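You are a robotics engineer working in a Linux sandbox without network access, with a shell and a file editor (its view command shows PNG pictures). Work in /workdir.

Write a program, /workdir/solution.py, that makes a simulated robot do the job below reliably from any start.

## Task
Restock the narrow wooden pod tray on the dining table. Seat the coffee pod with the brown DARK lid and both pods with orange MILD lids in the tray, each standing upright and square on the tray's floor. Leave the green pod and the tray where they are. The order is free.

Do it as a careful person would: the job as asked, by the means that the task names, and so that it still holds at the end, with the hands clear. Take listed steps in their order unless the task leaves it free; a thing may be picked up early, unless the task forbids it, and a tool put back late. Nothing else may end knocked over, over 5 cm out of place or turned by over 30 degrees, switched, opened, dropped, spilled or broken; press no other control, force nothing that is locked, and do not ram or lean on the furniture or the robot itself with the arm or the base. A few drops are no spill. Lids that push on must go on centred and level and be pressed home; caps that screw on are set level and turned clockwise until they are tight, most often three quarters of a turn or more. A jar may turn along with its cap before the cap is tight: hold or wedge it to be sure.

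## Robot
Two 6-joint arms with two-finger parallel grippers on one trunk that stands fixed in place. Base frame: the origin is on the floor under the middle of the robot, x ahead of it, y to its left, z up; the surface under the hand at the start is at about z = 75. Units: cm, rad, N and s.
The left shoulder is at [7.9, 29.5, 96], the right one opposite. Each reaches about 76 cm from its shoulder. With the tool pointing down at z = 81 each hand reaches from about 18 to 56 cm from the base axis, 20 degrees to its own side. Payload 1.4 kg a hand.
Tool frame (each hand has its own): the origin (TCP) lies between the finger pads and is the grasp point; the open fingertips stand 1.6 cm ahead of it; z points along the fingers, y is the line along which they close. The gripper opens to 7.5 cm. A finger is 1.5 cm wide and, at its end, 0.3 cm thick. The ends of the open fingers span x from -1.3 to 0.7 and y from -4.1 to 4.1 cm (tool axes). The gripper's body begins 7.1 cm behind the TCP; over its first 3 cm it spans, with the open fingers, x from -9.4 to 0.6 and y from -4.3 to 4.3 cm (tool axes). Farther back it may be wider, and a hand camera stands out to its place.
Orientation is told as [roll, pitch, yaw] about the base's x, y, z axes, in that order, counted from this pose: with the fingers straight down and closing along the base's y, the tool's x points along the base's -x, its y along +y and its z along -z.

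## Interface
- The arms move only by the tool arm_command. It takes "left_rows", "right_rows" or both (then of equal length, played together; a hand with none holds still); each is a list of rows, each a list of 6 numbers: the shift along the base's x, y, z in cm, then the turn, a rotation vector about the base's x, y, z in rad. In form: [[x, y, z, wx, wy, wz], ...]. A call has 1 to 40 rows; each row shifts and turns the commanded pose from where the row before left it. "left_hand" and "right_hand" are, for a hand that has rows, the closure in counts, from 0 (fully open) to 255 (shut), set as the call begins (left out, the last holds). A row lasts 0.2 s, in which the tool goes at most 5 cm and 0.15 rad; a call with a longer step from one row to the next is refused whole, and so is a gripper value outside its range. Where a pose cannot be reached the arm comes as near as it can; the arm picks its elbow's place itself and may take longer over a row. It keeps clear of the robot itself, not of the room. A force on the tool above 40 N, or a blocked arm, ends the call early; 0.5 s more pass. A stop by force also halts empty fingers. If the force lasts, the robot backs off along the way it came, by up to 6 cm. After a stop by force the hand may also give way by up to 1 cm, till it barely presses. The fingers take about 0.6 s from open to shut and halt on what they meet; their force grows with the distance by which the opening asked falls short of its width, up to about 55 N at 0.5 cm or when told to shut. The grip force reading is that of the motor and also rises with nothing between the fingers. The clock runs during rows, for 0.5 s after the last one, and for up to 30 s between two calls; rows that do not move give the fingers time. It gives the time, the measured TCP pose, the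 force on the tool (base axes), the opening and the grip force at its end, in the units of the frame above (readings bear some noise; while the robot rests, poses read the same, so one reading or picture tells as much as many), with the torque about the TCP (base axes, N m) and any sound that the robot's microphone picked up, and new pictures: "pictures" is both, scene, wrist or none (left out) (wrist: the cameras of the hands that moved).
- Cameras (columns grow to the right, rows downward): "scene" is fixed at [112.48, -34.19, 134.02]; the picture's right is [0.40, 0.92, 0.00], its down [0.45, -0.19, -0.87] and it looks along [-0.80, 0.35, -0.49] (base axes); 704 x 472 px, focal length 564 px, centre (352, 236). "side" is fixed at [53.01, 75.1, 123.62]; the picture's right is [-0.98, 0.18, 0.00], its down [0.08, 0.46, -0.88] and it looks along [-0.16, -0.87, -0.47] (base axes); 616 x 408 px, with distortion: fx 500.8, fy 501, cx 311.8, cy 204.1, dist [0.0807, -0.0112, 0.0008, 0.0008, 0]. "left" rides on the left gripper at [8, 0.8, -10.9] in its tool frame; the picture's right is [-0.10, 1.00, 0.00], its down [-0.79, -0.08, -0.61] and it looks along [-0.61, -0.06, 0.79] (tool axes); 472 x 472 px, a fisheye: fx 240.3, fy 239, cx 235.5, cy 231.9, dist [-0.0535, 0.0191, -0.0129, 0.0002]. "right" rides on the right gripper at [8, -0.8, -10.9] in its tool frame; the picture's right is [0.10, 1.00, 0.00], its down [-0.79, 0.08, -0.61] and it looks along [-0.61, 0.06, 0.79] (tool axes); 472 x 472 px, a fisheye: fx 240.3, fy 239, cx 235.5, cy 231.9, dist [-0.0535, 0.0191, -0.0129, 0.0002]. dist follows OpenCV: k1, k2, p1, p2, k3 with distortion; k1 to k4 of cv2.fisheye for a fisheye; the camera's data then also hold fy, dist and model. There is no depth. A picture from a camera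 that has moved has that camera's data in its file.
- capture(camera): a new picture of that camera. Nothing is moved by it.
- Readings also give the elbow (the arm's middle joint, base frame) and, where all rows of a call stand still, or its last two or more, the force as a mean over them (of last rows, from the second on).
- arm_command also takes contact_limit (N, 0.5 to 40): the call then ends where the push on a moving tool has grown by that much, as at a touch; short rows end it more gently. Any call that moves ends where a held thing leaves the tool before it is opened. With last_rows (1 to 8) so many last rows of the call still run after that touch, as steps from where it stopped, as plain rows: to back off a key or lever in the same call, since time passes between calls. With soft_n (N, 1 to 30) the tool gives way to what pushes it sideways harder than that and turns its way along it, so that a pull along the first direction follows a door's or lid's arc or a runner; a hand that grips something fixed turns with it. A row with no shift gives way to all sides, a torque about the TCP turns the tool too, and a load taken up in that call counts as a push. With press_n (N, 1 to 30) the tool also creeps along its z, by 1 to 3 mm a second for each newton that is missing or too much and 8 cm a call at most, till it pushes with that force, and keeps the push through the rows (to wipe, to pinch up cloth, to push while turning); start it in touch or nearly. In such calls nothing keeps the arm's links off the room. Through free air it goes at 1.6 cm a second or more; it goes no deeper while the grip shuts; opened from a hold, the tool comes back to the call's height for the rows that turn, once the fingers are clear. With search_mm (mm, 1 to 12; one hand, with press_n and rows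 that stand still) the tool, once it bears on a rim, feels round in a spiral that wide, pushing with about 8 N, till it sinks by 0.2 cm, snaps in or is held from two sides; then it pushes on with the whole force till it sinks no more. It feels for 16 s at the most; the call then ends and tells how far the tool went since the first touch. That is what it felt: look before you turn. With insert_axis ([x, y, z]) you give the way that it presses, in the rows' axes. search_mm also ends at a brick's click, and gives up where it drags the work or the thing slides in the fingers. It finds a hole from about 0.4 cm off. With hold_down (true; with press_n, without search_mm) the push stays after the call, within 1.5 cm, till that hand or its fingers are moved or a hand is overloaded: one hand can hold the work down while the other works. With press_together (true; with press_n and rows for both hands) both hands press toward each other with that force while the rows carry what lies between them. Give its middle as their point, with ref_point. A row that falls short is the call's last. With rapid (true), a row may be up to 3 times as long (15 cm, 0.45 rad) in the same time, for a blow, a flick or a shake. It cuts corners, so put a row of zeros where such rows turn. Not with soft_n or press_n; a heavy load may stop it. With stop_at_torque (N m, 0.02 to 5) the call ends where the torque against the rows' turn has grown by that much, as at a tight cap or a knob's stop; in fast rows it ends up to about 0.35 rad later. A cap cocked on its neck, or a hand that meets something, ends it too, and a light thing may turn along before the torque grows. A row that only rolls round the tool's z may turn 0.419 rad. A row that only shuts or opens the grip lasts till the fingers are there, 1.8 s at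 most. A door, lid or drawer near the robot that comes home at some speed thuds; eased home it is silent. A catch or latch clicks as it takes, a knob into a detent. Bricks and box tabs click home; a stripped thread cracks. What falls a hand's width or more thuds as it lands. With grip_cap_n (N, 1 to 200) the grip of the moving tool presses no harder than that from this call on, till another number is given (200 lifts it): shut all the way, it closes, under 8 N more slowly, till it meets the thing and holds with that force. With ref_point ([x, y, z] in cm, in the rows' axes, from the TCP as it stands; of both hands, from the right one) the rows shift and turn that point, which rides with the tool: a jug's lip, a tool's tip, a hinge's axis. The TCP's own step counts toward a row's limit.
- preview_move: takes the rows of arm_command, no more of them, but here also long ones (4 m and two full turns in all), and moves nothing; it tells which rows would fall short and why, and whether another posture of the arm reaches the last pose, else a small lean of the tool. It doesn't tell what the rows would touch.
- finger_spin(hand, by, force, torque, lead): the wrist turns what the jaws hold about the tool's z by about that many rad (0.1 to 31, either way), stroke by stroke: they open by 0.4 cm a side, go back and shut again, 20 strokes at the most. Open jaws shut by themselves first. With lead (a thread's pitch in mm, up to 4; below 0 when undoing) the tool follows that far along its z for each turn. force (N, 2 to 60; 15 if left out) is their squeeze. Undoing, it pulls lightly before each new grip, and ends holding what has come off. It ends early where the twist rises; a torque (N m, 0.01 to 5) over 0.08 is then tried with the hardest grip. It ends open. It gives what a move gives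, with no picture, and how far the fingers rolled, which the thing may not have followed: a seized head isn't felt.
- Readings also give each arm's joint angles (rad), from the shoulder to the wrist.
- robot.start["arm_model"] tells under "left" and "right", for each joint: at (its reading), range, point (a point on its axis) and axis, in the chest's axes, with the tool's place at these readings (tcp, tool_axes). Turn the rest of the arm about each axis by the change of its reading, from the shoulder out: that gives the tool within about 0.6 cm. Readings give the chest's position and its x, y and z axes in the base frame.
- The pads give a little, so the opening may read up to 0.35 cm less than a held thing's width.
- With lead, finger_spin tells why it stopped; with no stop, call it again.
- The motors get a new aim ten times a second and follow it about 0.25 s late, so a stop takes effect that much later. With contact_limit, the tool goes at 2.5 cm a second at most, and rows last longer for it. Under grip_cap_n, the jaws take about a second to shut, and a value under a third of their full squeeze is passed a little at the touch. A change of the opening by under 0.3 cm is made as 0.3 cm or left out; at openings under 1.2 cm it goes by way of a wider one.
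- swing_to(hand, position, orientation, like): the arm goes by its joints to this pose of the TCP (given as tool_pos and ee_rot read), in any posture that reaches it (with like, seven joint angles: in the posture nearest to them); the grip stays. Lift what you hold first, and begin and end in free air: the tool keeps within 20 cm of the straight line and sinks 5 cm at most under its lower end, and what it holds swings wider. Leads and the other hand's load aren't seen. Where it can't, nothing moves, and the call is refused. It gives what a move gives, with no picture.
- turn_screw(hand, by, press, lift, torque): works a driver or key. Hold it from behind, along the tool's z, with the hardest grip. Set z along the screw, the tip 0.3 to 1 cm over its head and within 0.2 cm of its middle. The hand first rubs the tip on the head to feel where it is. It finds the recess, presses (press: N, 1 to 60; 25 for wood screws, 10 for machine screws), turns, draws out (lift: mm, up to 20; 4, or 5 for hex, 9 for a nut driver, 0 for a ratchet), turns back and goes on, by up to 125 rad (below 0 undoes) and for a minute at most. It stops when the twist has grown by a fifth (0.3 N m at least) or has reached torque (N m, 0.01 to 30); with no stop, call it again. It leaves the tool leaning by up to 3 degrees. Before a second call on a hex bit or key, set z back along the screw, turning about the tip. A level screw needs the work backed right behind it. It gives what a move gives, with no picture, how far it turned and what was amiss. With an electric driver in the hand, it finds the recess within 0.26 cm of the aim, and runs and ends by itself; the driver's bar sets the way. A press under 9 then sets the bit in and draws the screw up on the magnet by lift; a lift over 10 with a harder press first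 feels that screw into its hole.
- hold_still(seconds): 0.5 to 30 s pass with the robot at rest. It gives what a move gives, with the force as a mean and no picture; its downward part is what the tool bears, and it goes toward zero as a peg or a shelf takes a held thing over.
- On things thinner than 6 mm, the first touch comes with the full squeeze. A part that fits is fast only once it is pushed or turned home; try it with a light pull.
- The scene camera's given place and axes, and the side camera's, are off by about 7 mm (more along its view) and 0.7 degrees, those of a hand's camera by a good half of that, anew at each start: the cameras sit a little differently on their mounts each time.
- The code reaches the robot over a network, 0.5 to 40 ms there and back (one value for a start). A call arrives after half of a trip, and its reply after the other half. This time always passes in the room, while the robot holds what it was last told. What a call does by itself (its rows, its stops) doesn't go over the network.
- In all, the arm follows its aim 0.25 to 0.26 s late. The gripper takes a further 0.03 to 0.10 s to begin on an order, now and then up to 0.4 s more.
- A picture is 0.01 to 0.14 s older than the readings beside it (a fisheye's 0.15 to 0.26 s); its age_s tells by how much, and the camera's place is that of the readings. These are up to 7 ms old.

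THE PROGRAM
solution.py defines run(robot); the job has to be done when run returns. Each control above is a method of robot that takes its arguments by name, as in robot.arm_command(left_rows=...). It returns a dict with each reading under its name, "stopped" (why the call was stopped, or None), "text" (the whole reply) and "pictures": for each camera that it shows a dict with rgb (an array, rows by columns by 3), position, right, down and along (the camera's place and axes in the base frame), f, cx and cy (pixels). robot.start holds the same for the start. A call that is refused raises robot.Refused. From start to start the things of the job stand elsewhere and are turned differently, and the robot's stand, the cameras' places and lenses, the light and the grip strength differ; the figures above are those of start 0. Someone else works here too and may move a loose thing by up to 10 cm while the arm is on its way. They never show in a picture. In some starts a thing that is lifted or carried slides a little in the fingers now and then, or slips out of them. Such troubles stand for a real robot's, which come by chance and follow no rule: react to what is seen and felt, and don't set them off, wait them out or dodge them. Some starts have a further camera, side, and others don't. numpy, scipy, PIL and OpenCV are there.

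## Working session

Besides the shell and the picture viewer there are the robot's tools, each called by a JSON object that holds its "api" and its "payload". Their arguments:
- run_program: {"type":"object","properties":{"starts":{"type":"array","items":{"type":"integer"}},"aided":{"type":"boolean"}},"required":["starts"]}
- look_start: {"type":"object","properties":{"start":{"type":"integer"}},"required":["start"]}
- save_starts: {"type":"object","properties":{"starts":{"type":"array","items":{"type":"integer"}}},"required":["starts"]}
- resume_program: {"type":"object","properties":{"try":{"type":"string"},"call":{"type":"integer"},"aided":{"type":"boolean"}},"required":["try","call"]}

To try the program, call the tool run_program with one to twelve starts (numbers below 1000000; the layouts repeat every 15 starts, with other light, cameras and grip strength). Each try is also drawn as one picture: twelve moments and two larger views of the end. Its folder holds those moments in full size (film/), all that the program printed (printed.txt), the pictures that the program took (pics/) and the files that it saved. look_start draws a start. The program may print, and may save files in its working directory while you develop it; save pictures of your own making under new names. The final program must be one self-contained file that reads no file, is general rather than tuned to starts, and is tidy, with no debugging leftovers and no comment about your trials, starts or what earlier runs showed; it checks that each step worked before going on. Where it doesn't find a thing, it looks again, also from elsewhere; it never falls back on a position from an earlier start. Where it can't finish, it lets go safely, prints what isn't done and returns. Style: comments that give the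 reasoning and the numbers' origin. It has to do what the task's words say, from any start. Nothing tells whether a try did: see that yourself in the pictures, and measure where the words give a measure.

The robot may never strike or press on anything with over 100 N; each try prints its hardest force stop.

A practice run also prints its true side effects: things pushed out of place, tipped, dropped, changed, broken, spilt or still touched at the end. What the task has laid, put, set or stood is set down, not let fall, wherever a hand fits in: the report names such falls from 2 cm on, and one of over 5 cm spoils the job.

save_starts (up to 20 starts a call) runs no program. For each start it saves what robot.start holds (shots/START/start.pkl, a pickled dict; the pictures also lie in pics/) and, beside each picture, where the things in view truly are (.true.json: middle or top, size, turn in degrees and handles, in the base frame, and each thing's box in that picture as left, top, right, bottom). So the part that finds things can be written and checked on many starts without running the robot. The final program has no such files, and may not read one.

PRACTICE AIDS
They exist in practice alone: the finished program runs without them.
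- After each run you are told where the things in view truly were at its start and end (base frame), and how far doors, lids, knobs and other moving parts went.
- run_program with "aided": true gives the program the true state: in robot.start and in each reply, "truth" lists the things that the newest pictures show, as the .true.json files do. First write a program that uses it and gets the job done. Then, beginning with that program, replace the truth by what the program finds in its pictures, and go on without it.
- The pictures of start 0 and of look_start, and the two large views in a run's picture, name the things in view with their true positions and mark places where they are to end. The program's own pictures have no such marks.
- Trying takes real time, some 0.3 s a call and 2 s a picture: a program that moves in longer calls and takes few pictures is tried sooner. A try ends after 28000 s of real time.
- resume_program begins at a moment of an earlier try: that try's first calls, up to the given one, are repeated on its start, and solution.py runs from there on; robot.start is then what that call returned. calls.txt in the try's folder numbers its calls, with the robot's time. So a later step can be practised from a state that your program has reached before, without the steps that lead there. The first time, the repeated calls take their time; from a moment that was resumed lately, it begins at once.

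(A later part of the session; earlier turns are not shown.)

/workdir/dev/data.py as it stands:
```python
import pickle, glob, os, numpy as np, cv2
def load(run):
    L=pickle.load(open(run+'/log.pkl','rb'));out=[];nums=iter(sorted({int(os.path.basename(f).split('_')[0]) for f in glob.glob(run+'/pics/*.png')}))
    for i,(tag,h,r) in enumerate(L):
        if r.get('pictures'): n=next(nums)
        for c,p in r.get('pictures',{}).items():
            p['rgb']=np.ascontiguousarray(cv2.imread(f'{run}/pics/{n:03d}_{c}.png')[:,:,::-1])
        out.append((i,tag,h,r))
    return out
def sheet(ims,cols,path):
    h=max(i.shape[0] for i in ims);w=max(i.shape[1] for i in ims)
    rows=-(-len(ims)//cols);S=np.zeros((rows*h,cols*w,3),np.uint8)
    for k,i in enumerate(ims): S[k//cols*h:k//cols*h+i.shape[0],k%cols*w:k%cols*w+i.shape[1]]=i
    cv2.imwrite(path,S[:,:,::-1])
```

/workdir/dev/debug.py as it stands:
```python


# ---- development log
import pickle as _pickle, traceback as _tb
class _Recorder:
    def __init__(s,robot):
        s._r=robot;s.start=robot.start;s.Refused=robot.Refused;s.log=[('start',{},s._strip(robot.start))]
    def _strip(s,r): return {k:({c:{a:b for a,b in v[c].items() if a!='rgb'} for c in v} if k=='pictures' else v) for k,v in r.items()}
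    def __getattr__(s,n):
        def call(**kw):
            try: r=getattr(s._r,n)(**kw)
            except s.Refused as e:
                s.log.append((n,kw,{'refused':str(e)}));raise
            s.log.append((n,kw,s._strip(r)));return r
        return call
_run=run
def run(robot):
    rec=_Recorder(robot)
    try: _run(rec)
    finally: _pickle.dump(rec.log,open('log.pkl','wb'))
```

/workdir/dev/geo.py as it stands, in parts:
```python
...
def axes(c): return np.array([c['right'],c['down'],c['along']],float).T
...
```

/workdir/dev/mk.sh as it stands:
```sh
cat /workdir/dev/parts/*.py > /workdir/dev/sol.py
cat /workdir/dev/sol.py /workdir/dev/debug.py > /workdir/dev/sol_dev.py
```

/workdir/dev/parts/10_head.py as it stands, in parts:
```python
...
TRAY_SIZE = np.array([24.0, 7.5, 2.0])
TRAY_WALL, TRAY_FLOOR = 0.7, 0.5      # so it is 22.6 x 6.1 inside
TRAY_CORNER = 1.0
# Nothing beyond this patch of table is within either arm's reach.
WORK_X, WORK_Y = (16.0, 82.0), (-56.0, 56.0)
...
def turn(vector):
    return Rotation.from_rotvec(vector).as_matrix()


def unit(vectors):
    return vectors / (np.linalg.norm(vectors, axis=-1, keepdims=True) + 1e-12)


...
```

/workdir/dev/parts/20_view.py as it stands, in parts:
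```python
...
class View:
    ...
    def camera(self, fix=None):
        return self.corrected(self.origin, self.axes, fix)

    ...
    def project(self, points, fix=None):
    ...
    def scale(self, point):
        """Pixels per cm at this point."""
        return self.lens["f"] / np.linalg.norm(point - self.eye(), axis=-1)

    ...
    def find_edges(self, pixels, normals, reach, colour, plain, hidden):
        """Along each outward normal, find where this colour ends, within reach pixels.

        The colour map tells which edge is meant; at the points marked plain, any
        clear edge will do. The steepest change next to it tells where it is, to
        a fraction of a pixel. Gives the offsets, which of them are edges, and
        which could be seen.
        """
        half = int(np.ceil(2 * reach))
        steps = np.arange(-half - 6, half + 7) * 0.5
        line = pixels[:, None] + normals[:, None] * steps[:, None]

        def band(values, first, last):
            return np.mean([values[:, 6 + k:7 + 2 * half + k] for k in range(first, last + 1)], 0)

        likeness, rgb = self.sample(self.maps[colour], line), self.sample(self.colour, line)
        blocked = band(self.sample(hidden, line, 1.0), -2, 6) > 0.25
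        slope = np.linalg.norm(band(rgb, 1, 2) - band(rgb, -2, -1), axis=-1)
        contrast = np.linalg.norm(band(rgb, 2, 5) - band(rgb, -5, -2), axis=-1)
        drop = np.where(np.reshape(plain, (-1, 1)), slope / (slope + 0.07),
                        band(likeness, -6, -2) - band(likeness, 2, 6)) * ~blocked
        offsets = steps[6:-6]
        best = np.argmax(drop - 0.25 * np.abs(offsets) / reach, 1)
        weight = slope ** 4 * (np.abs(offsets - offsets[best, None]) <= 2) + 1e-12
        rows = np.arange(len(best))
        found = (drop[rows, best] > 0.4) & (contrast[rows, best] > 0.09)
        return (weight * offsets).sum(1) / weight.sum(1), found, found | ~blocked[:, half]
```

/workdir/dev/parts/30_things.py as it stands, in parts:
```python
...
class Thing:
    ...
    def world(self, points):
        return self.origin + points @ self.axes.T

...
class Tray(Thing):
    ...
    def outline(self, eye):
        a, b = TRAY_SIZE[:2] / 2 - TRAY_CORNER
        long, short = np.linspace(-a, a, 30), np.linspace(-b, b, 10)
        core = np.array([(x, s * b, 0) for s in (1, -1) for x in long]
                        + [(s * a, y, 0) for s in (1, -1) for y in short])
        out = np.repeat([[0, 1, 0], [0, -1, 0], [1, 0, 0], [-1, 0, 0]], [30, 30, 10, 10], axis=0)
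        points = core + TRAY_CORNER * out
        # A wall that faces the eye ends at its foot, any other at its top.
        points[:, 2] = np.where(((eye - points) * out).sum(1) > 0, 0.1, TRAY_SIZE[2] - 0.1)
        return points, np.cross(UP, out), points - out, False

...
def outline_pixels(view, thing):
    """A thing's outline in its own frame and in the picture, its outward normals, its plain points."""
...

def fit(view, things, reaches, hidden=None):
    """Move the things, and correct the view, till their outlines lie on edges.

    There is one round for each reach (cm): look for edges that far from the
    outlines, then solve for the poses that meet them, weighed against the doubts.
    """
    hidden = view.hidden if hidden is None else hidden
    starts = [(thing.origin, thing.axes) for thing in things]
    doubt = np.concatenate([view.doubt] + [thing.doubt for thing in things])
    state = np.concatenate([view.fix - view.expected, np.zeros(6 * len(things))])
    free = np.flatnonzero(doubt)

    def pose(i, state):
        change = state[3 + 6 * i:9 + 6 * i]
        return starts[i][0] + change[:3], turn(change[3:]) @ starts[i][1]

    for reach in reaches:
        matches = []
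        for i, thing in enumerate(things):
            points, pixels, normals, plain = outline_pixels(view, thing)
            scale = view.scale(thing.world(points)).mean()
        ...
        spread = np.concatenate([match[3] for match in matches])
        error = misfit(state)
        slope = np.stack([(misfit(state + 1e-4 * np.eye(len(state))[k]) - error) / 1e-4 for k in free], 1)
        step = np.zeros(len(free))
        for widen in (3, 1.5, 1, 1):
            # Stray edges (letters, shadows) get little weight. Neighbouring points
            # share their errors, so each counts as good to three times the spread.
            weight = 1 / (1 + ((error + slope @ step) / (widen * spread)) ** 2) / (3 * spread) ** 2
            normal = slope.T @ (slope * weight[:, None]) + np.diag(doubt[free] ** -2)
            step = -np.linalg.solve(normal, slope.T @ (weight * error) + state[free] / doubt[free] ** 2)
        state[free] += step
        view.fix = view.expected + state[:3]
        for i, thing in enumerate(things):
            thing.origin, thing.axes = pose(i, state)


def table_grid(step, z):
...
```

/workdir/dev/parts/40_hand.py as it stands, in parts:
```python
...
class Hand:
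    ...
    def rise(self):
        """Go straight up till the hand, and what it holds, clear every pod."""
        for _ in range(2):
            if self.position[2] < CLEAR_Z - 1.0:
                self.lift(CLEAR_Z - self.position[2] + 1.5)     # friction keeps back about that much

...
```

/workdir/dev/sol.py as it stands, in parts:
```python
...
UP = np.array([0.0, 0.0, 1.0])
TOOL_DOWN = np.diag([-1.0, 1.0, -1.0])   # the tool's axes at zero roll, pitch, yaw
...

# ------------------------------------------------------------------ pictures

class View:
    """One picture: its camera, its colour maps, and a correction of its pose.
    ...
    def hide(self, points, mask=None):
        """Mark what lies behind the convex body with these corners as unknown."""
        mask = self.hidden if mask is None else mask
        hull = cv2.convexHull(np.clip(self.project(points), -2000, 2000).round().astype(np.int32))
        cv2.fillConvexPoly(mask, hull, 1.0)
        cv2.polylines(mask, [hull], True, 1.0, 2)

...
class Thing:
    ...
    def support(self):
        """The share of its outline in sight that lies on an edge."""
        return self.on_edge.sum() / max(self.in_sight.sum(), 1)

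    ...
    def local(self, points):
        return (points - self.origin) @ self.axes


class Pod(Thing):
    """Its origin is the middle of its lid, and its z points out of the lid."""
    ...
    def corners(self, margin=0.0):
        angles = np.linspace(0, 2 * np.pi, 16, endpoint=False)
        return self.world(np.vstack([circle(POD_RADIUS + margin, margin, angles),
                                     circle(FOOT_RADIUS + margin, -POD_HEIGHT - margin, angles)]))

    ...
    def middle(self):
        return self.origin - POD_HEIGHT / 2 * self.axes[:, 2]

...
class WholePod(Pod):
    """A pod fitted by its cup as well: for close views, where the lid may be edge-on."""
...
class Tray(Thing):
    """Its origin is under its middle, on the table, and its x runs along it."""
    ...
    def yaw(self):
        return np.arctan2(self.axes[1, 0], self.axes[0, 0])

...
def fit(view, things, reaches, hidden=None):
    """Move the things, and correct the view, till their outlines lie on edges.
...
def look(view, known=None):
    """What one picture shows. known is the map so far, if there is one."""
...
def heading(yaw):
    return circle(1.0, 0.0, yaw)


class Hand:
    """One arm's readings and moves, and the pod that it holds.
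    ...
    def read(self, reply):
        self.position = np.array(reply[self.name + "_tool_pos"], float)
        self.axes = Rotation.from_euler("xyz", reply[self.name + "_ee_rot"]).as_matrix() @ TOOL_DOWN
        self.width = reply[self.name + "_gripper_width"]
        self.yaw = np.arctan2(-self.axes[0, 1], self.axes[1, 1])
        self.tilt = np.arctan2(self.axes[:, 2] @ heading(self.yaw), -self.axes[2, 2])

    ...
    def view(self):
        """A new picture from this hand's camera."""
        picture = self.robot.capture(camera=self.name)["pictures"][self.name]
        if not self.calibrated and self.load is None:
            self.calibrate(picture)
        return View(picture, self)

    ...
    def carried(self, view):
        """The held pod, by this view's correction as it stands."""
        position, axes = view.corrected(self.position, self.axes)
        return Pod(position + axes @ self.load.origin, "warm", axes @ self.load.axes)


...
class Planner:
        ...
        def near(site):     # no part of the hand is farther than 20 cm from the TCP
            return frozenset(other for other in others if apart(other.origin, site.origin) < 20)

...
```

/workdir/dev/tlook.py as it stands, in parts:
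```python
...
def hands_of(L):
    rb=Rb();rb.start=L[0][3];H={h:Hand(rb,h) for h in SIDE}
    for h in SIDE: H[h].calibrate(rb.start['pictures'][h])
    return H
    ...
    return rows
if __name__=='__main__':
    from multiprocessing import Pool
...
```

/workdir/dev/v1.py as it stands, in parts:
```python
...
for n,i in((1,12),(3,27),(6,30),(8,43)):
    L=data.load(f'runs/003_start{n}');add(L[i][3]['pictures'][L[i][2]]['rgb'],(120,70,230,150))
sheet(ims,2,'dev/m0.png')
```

View /workdir/dev/m0.png

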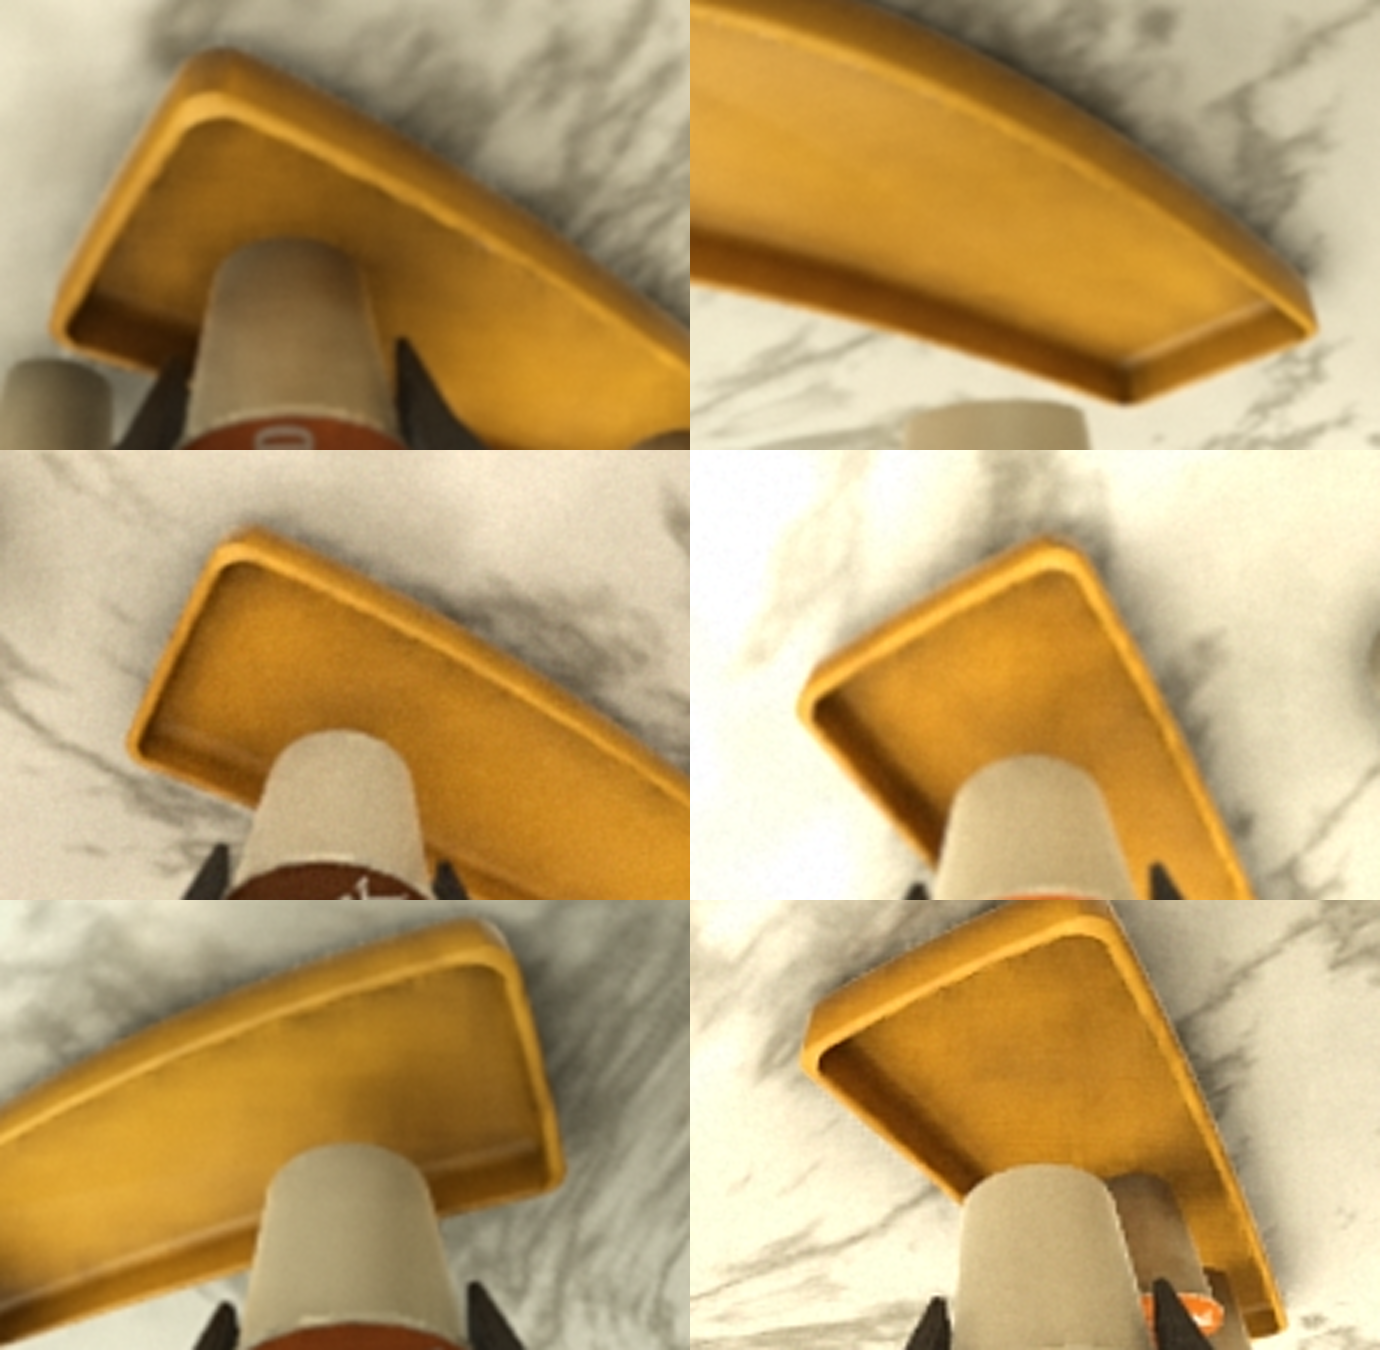

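```bash
cd /workdir; cat > dev/bench0.py <<'EOF'
# collect carries: views with the held pod's pose in the tool frame and the truth
import sys;sys.path.insert(0,'dev')
from data import *
import sol;from sol import *
from tlook import hands_of
out=[]
for n in range(1,13):
    L=load(f'runs/003_start{n}');H=hands_of(L);cur=None;T=None
    for i,tag,h,r in L:
        for t in r.get('truth',[]):
            if 'tray' in t['name']: T=(*t.get('centre',t.get('top'))[:2],np.radians(t['yaw']))
        hd=H[h];hd.read(r)
        if tag=='near':
            v=View(r['pictures'][h],hd);s=look(v);near=(v.fix,)
        if tag=='grip' and hd.width>3: cur=dict(run=n,hand=h,cam=(hd.camera_origin,hd.camera_axes),views=[],pickfix=near[0]);out.append(cur);A=hd.axes.T
        if tag in('over','low','lower','down') and hd.width>3:
            v=View(r['pictures'][h],hd);v.doubt=np.zeros(3);best=None
            for o in([-.4,0,-.7],[-1.2,0,-1.4],[-2,0,-2],[.2,0,0]):
                p=WholePod(hd.position+hd.axes@o,'warm',hd.axes@A,[.5]*3+[.15,.15,0]);fit(v,[p],(1.0,.7,.4,.25,.15,.15),v.fingers)
                if best is None or p.support()>best.support()+.03: best=p
            P=[t for t in r['truth'] if 'coffee' in t['name']];me=min(P,key=lambda t:np.linalg.norm(t['centre']-hd.position))
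            cur['views'].append(dict(tag=tag,i=i,r={k:r[k] for k in r if k!='pictures'},pic=r['pictures'][h],load=((best.origin-hd.position)@hd.axes,hd.axes.T@best.axes),sup=best.support(),true=np.array(me['centre']),others=[t for t in P if t is not me],tray=T,tilt=hd.tilt))
pickle.dump(out,open('dev/carries.pkl','wb'))
print(len(out),[round(min(v['sup'] for v in c['views']),1) for c in out])
# how the reading's height error changes from grip to set-down
for c in out:
    v=c['views'][-2];r=v['r'];h=c['hand'];R=Rotation.from_euler('xyz',r[h+'_ee_rot']).as_matrix()@TOOL_DOWN
    mid=np.array(r[h+'_tool_pos'])+R@(v['load'][0]-2.3*v['load'][1][:,2])
    print(c['run'],h[0],round(np.degrees(v['tilt'])),'dz pick %.2f put %.2f'%(c['pickfix'][2],v['true'][2]-mid[2]),'tilt pick',np.degrees(c['pickfix'][:2]).round(1),end=' | ' if len(out)%2 and out.index(c)%2==0 else '\n') if False else None
d=np.array([[c['pickfix'][2],(lambda v,h:v['true'][2]-(np.array(v['r'][h+'_tool_pos'])+Rotation.from_euler('xyz',v['r'][h+'_ee_rot']).as_matrix()@TOOL_DOWN@(v['load'][0]-2.3*v['load'][1][:,2]))[2])(c['views'][-2],c['hand'])] for c in out])
print(d.T.round(2),d.mean(0),d.std(0),(d[:,0]-d[:,1]).std())
EOF
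OMP_NUM_THREADS=1 python3 dev/bench0.py
cat > dev/bench.py <<'EOF'
import sys,pickle;sys.path.insert(0,'dev')
import sol;from sol import *
np.set_printoptions(precision=2,suppress=True,linewidth=200)
C=pickle.load(open('dev/carries.pkl','rb'))
def hand_at(c,v):
    hd=Hand.__new__(Hand);hd.name=c['hand'];hd.read(v['r']);hd.camera_origin,hd.camera_axes=c['cam'];hd.load=Pod(v['load'][0],'warm',v['load'][1]);return hd
def evaluate(method,label):
    E=[]
    for c in C:
        state={}
        for v in c['views']:
            hd=hand_at(c,v);view=View(v['pic'],hd);true=Tray(*v['tray'])
            off=hd.carried(view).middle()-v['true'];off[2]=0
            view.hide(hd.carried(view).corners(.4))
            others=[Pod(t['centre']+off+2.3*UP,'green' if 'decaf' in t['name'] else 'warm') for t in v['others'] if t['tilt']<10]
            tray=method(view,Tray(*(true.origin+off+[.7,-.5,0])[:2],true.yaw()),others,c,state)
            e=tray.local(hd.carried(view).middle())-true.local(v['true']);w=true.axes@e
            E.append([np.degrees(v['tilt']),['over','low','lower','down'].index(v['tag']),w@heading(hd.yaw),w@heading(hd.yaw+np.pi/2),e[2],e[0],e[1],tray.support()])
    E=np.array(E);print(label)
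    for name,m in(('tilt<33',E[:,0]<33),('tilt>33',E[:,0]>=33)):
        for k,t in((0,'over'),(1,'low'),(2,'lower')):
            x=E[m&(E[:,1]==k)];print(f'  {name} {t:5s} n{len(x)} mean(ahead,side,z)',x[:,2:5].mean(0),'sd',x[:,2:5].std(0),'max(along,across)',abs(x[:,5:7]).max(0),'sup',x[:,7].min().round(2))
    return E
def single(view,tray,others,c,state):
    for o in others: view.hide(o.corners(.6))
    fit(view,[tray],(2,1.5,1.2,.8,.5,.3,.25,.25));return tray
if __name__=='__main__':
    evaluate(single,'single')
EOF
OMP_NUM_THREADS=1 python3 dev/bench.py
```

```text
35 [np.float64(0.9), np.float64(0.9), np.float64(0.8), np.float64(0.9), np.float64(0.9), np.float64(0.9), np.float64(0.9), np.float64(0.9), np.float64(0.9), np.float64(0.9), np.float64(0.9), np.float64(0.7), np.float64(0.8), np.float64(0.8), np.float64(0.9), np.float64(0.9), np.float64(0.8), np.float64(0.9), np.float64(0.8), np.float64(0.9), np.float64(0.6), np.float64(0.8), np.float64(0.9), np.float64(0.8), np.float64(0.8), np.float64(0.6), np.float64(0.9), np.float64(0.6), np.float64(0.9), np.float64(0.9), np.float64(0.9), np.float64(0.9), np.float64(0.8), np.float64(0.9), np.float64(0.8)]
[[ 0.5  -0.07 -0.03 -0.4  -0.98  0.46  0.5   0.2   0.12  0.36  0.02  0.32  0.89  1.25 -0.28 -0.77  0.67  0.36 -0.54 -0.99 -0.53  0.44  0.3   0.87  0.31 -0.01  0.24  0.18  0.05  0.05  0.2  -0.24
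   0.53  0.19 -0.73]
 [ 0.36  0.09  0.01 -0.65 -1.36  0.31  0.31  0.12  0.06  0.07 -0.07 -0.27  1.08  1.44 -0.21 -0.54  0.51  0.58 -0.5  -1.15 -0.75  0.33  0.29  0.72  0.12 -0.   -0.26  0.03  0.01 -0.29  0.01 -0.09
   0.46 -0.13 -0.47]] [0.1 0. ] [0.51 0.54] 0.20170761422453512
single
  tilt<33 over  n27 mean(ahead,side,z) [-0.39  0.12  0.25] sd [0.36 0.27 0.16] max(along,across) [1.26 1.1 ] sup 0.87
  tilt<33 low   n27 mean(ahead,side,z) [-0.3   0.08  0.23] sd [0.26 0.18 0.14] max(along,across) [0.91 0.66] sup 0.84
  tilt<33 lower n27 mean(ahead,side,z) [-0.29  0.04  0.17] sd [0.27 0.15 0.21] max(along,across) [1.18 0.55] sup 0.86
  tilt>33 over  n8 mean(ahead,side,z) [-0.71  0.12  0.19] sd [0.55 0.28 0.3 ] max(along,across) [1.51 0.85] sup 0.33
  tilt>33 low   n8 mean(ahead,side,z) [-0.73 -0.06  0.2 ] sd [0.68 0.3  0.28] max(along,across) [1.87 0.62] sup 0.94
  tilt>33 lower n8 mean(ahead,side,z) [-0.47 -0.    0.06] sd [0.92 0.41 0.42] max(along,across) [2.51 0.95] sup 0.64
```

```bash
cd /workdir; python3 - <<'EOF'
def sub(path,a,b):
    s=open(path).read();assert s.count(a)==1,(path,a,s.count(a));open(path,'w').write(s.replace(a,b))
V='dev/parts/20_view.py'
sub(V,'''        slope = np.linalg.norm(band(rgb, 1, 2) - band(rgb, -2, -1), axis=-1)
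''','''        change = band(rgb, 1, 2) - band(rgb, -2, -1)
        # The tray's shadow begins at its foot, so there only a change of tint counts.
        slope = np.abs(change[..., 0] - change[..., 2]) if colour == "wood" and CHROMA[0] else np.linalg.norm(change, axis=-1)
''')
sub('dev/parts/10_head.py','UP = np','CHROMA=[1]\nUP = np')
EOF
sh dev/mk.sh; cat > dev/bench1.py <<'EOF'
import sys;sys.path.insert(0,'dev')
from bench import *
from scipy.optimize import least_squares
for chroma in (0,1):
    sol.CHROMA[0]=chroma;D=[]
    for c in C:
        for v in c['views'][:3]:
            hd=hand_at(c,v);view=View(v['pic'],hd);true=Tray(*v['tray'])
            off=hd.carried(view).middle()-v['true'];off[2]=0
            view.hide(hd.carried(view).corners(.4))
            for t in v['others']: view.hide(Pod(t['centre']+off+2.3*UP,'warm').corners(.8))
            tray=Tray(*(true.origin+off)[:2],true.yaw());fit(view,[tray],(2,1.5,1.2,.8,.5,.3,.25,.25))
            if tray.support()<.8: continue
            pts,px,nm,_=outline_pixels(view,tray);of,found,_=view.find_edges(px,nm,3,'wood',False,view.hidden)
            out=np.repeat([[0,1,0],[0,-1,0],[1,0,0],[-1,0,0]],[30,30,10,10],axis=0);end=np.arange(80)>=60
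            m=found&(abs(of)<2)&(view.scale(tray.world(pts))>8)
            eye,ax=view.camera();mid=hd.carried(view).middle()
            D.append((view,pts[m],out[m],end[m],(px+nm*of[:,None])[m],nm[m],tray.axes.T@(eye-mid),tray.axes.T@ax,true.local(v['true'])))
    def model(d,par):
        pts,out,end=d[1:4];top=pts[:,2]>1
        return pts+out*(np.where(top,par[0],par[1])+end*par[4])[:,None]+np.where(top,par[2],par[3])[:,None]*UP
    def res(x,d,par):
        view=d[0];R=turn(x[:3]);view.fix=np.zeros(3);view.origin=d[8]+x[3:]+R@d[6];view.axes=R@d[7]
        return np.r_[((view.project(model(d,par))-d[4])*d[5]).sum(1)/.5,x[3:]/.06]
    par=np.zeros(5)
    for it in range(3):
        A=np.eye(5)*1e-2;b=np.zeros(5);tot=[]
        for d in D:
            s=least_squares(res,np.zeros(6),args=(d,par),loss='soft_l1');r=res(s.x,d,par);w=1/(1+r*r)**.25
            J=np.stack([(res(s.x+1e-4*e,d,par)-r)/1e-4 for e in np.eye(6)],1)*w[:,None];K=np.stack([(res(s.x,d,par+1e-4*e)-r)/1e-4 for e in np.eye(5)],1)*w[:,None]
            K=K-J@np.linalg.lstsq(J,K,rcond=None)[0];A+=K.T@K;b+=K.T@(r*w);tot.append(r[:-3]*.5)
        print(chroma,'out top, out foot, z top, z foot, ends',par,'rms px %.2f'%np.concatenate(tot).std(),'sd',np.sqrt(np.diag(np.linalg.inv(A))))
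        par=par-np.linalg.solve(A,b)
EOF
OMP_NUM_THREADS=1 python3 dev/bench1.py
```

```text
0 out top, out foot, z top, z foot, ends [0. 0. 0. 0. 0.] rms px 0.34 sd [0.01 0.01 0.02 0.02 0.01]
0 out top, out foot, z top, z foot, ends [-0.03 -0.09 -0.01  0.15 -0.03] rms px 0.31 sd [0.01 0.01 0.01 0.02 0.01]
0 out top, out foot, z top, z foot, ends [-0.03 -0.1  -0.02  0.17 -0.03] rms px 0.31 sd [0.01 0.01 0.01 0.02 0.01]
1 out top, out foot, z top, z foot, ends [0. 0. 0. 0. 0.] rms px 0.23 sd [0.01 0.01 0.02 0.02 0.01]
1 out top, out foot, z top, z foot, ends [-0.02 -0.07  0.01  0.22 -0.01] rms px 0.19 sd [0.01 0.01 0.01 0.02 0.01]
1 out top, out foot, z top, z foot, ends [-0.02 -0.09  0.01  0.22 -0.01] rms px 0.19 sd [0.01 0.01 0.01 0.02 0.01]
```

```bash
cd /workdir; python3 - <<'EOF'
def sub(path,a,b):
    s=open(path).read();assert s.count(a)==1,(path,a,s.count(a));open(path,'w').write(s.replace(a,b))
V='dev/parts/20_view.py';T='dev/parts/30_things.py';D='dev/parts/10_head.py'
sub(V,'''        slope = np.abs(change[..., 0] - change[..., 2]) if colour == "wood" and CHROMA[0] else np.linalg.norm(change, axis=-1)
''','''        slope = np.abs(change[..., 0] - change[..., 2]) if colour == "wood" else np.linalg.norm(change, axis=-1)
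''')
sub(D,'CHROMA=[1]\n','')
sub(D,'TRAY_CORNER = 1.0\n','''TRAY_CORNER = 1.0                     # radii, measured in pictures: of its corners,
TRAY_FOOT, TRAY_RIM = 0.6, 0.25       # and of its wall's lower and upper edge
''')
sub(T,'''        # A wall that faces the eye ends at its foot, any other at its top.
        points[:, 2] = np.where(((eye - points) * out).sum(1) > 0, 0.1, TRAY_SIZE[2] - 0.1)
''','''        # A wall that faces the eye ends where the ray grazes its rounded foot, any other at its rim.
        facing = ((eye - points) * out).sum(1)[:, None]
        radius = np.where(facing > 0, TRAY_FOOT, TRAY_RIM)
        centre = points - radius * out + np.where(facing > 0, radius, TRAY_SIZE[2] - radius) * UP
        points = centre + radius * unit((eye[2] - TRAY_SIZE[2] / 2) * out - facing * UP)
''')
s=open('dev/bench1.py').read().replace('for chroma in (0,1):\n    sol.CHROMA[0]=chroma;','for chroma in ((.5,.25),(.7,.25),(.9,.3)):\n    sol.TRAY_FOOT,sol.TRAY_RIM=chroma;').replace('top=pts[:,2]>1','top=pts[:,2]>1.3').replace('range(3):\n        A','range(2):\n        A');open('dev/bench1.py','w').write(s)
EOF
sh dev/mk.sh; OMP_NUM_THREADS=1 python3 dev/bench1.py; OMP_NUM_THREADS=1 python3 dev/bench.py
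```

```text
(0.5, 0.25) out top, out foot, z top, z foot, ends [0. 0. 0. 0. 0.] rms px 0.19 sd [0.01 0.01 0.02 0.02 0.01]
(0.5, 0.25) out top, out foot, z top, z foot, ends [ 0.   -0.05  0.    0.02 -0.01] rms px 0.18 sd [0.01 0.01 0.01 0.02 0.01]
(0.7, 0.25) out top, out foot, z top, z foot, ends [0. 0. 0. 0. 0.] rms px 0.18 sd [0.01 0.01 0.02 0.02 0.01]
(0.7, 0.25) out top, out foot, z top, z foot, ends [ 0.   -0.04  0.   -0.07 -0.01] rms px 0.18 sd [0.01 0.01 0.01 0.02 0.01]
(0.9, 0.3) out top, out foot, z top, z foot, ends [0. 0. 0. 0. 0.] rms px 0.19 sd [0.01 0.01 0.02 0.02 0.01]
(0.9, 0.3) out top, out foot, z top, z foot, ends [ 0.01 -0.03  0.02 -0.16 -0.01] rms px 0.19 sd [0.01 0.01 0.02 0.02 0.01]
single
  tilt<33 over  n27 mean(ahead,side,z) [-0.2   0.09  0.02] sd [0.33 0.24 0.11] max(along,across) [1.62 0.73] sup 0.8
  tilt<33 low   n27 mean(ahead,side,z) [-0.12  0.06  0.04] sd [0.24 0.17 0.11] max(along,across) [1.07 0.44] sup 0.9
  tilt<33 lower n27 mean(ahead,side,z) [-0.15  0.04  0.04] sd [0.43 0.16 0.16] max(along,across) [2.02 0.31] sup 0.62
  tilt>33 over  n8 mean(ahead,side,z) [-0.3   0.09 -0.01] sd [0.55 0.33 0.25] max(along,across) [1.38 0.52] sup 0.59
  tilt>33 low   n8 mean(ahead,side,z) [-0.42 -0.05  0.08] sd [0.72 0.37 0.23] max(along,across) [1.86 0.46] sup 0.77
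  tilt>33 lower n8 mean(ahead,side,z) [-0.31 -0.05  0.  ] sd [1.02 0.57 0.4 ] max(along,across) [3.01 1.09] sup 0.68
```

```bash
cd /workdir; python3 - <<'EOF'
def sub(path,a,b):
    s=open(path).read();assert s.count(a)==1,(path,a,s.count(a));open(path,'w').write(s.replace(a,b))
T='dev/parts/30_things.py'
sub(T,'''def fit(view, things, reaches, hidden=None):''','''def fit(view, things, reaches, hidden=None, covariance=None):''')
sub(T,'''outlines, then solve for the poses that meet them, weighed against the doubts.
''','''outlines, then solve for the poses that meet them, weighed against the doubts.
    Gives the covariance that is left; an earlier one may be added to the doubts.
''')
sub(T,'''    free = np.flatnonzero(doubt)
''','''    free = np.flatnonzero(doubt)
    prior = np.linalg.inv(np.diag(doubt[free] ** 2) + (0 if covariance is None else covariance))
''')
sub(T,'''+ np.diag(doubt[free] ** -2)
''','''+ prior
''')
sub(T,"state[free] / doubt[free] ** 2)","prior @ state[free])")
sub(T,'''            thing.origin, thing.axes = pose(i, state)
''','''            thing.origin, thing.axes = pose(i, state)
    return np.linalg.inv(normal)
''')
EOF
sh dev/mk.sh; cat > dev/bench2.py <<'EOF'
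import sys;sys.path.insert(0,'dev')
from bench import *
def prior(view,c):
    view.fix=view.expected=c['pickfix']*[.7,.7,1];view.doubt=np.array([.035,.035,.25])
def simple(view,tray,others,c,state):
    prior(view,c)
    for o in others: view.hide(o.corners(.6))
    if 't' in state:
        t=state['t'];tray=Tray(*t.origin[:2],t.yaw(),(.4,.4,0,0,0,.02));view.fix=state['f'];fit(view,[tray],(1,.7,.4,.25,.15,.15))
    else: fit(view,[tray],(2,1.5,1.2,.8,.5,.3,.25,.15))
    state['t']=tray;state['f']=view.fix;return tray
def kalman(q):
  def m(view,tray,others,c,state):
    for o in others: view.hide(o.corners(.6))
    if 't' in state:
        t=state['t'];tray=Tray(*t.origin[:2],t.yaw(),(q[2],q[2],0,0,0,.01));view.fix=view.expected=state['f'];view.doubt=np.array([q[0],q[0],q[1]])
        state['c']=fit(view,[tray],(1,.7,.4,.25,.15,.15),covariance=state['c'])
    else: prior(view,c);tray.doubt[:2]=2;state['c']=fit(view,[tray],(2,1.5,1.2,.8,.5,.3,.25,.15))
    state['t']=tray;state['f']=view.fix;return tray
  return m
if __name__=='__main__':
    evaluate(simple,'simple');E=evaluate(kalman((.008,.08,.15)),'kalman')
    for i,e in enumerate(E):
        if max(abs(e[5]),abs(e[6]))>.7: print(C[i//4]['run'],C[i//4]['views'][i%4]['i'],e)
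EOF
OMP_NUM_THREADS=1 python3 dev/bench2.py
```

```text
simple
  tilt<33 over  n27 mean(ahead,side,z) [-0.27  0.05  0.02] sd [0.53 0.15 0.12] max(along,across) [2.74 0.69] sup 0.94
  tilt<33 low   n27 mean(ahead,side,z) [-0.17  0.04  0.04] sd [0.48 0.1  0.09] max(along,across) [2.57 0.27] sup 0.91
  tilt<33 lower n27 mean(ahead,side,z) [-0.13  0.01  0.05] sd [0.52 0.07 0.14] max(along,across) [2.78 0.16] sup 0.67
  tilt>33 over  n8 mean(ahead,side,z) [-0.2   0.06 -0.02] sd [0.45 0.21 0.18] max(along,across) [1.07 0.52] sup 0.96
  tilt>33 low   n8 mean(ahead,side,z) [-0.11  0.04  0.06] sd [0.36 0.16 0.13] max(along,across) [0.66 0.27] sup 0.97
  tilt>33 lower n8 mean(ahead,side,z) [-0.12  0.01  0.  ] sd [0.22 0.1  0.12] max(along,across) [0.38 0.39] sup 0.85
kalman
  tilt<33 over  n27 mean(ahead,side,z) [-0.21  0.05  0.02] sd [0.24 0.14 0.12] max(along,across) [0.84 0.69] sup 0.94
  tilt<33 low   n27 mean(ahead,side,z) [-0.08  0.01  0.04] sd [0.18 0.08 0.08] max(along,across) [0.79 0.32] sup 0.92
  tilt<33 lower n27 mean(ahead,side,z) [-0.06 -0.01  0.05] sd [0.23 0.06 0.1 ] max(along,across) [1.14 0.12] sup 0.96
  tilt>33 over  n8 mean(ahead,side,z) [-0.2   0.05 -0.02] sd [0.45 0.22 0.18] max(along,across) [1.07 0.52] sup 0.96
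  tilt>33 low   n8 mean(ahead,side,z) [-0.19 -0.02  0.08] sd [0.28 0.1  0.08] max(along,across) [0.72 0.26] sup 0.97
  tilt>33 lower n8 mean(ahead,side,z) [-0.1   0.02  0.04] sd [0.22 0.08 0.09] max(along,across) [0.36 0.39] sup 0.87
4 41 [30.19  0.   -0.83  0.17  0.01 -0.84  0.15  1.  ]
4 42 [31.51  1.   -0.78  0.08 -0.02 -0.79  0.05  1.  ]
4 43 [29.68  2.   -1.14  0.06  0.4  -1.14  0.02  1.  ]
4 44 [31.11  3.   -1.15  0.03  0.03 -1.15 -0.01  1.  ]
8 14 [36.61  0.   -1.15  0.31 -0.45  1.07  0.52  1.  ]
8 30 [42.23  1.   -0.74 -0.07  0.17  0.72 -0.19  1.  ]
```

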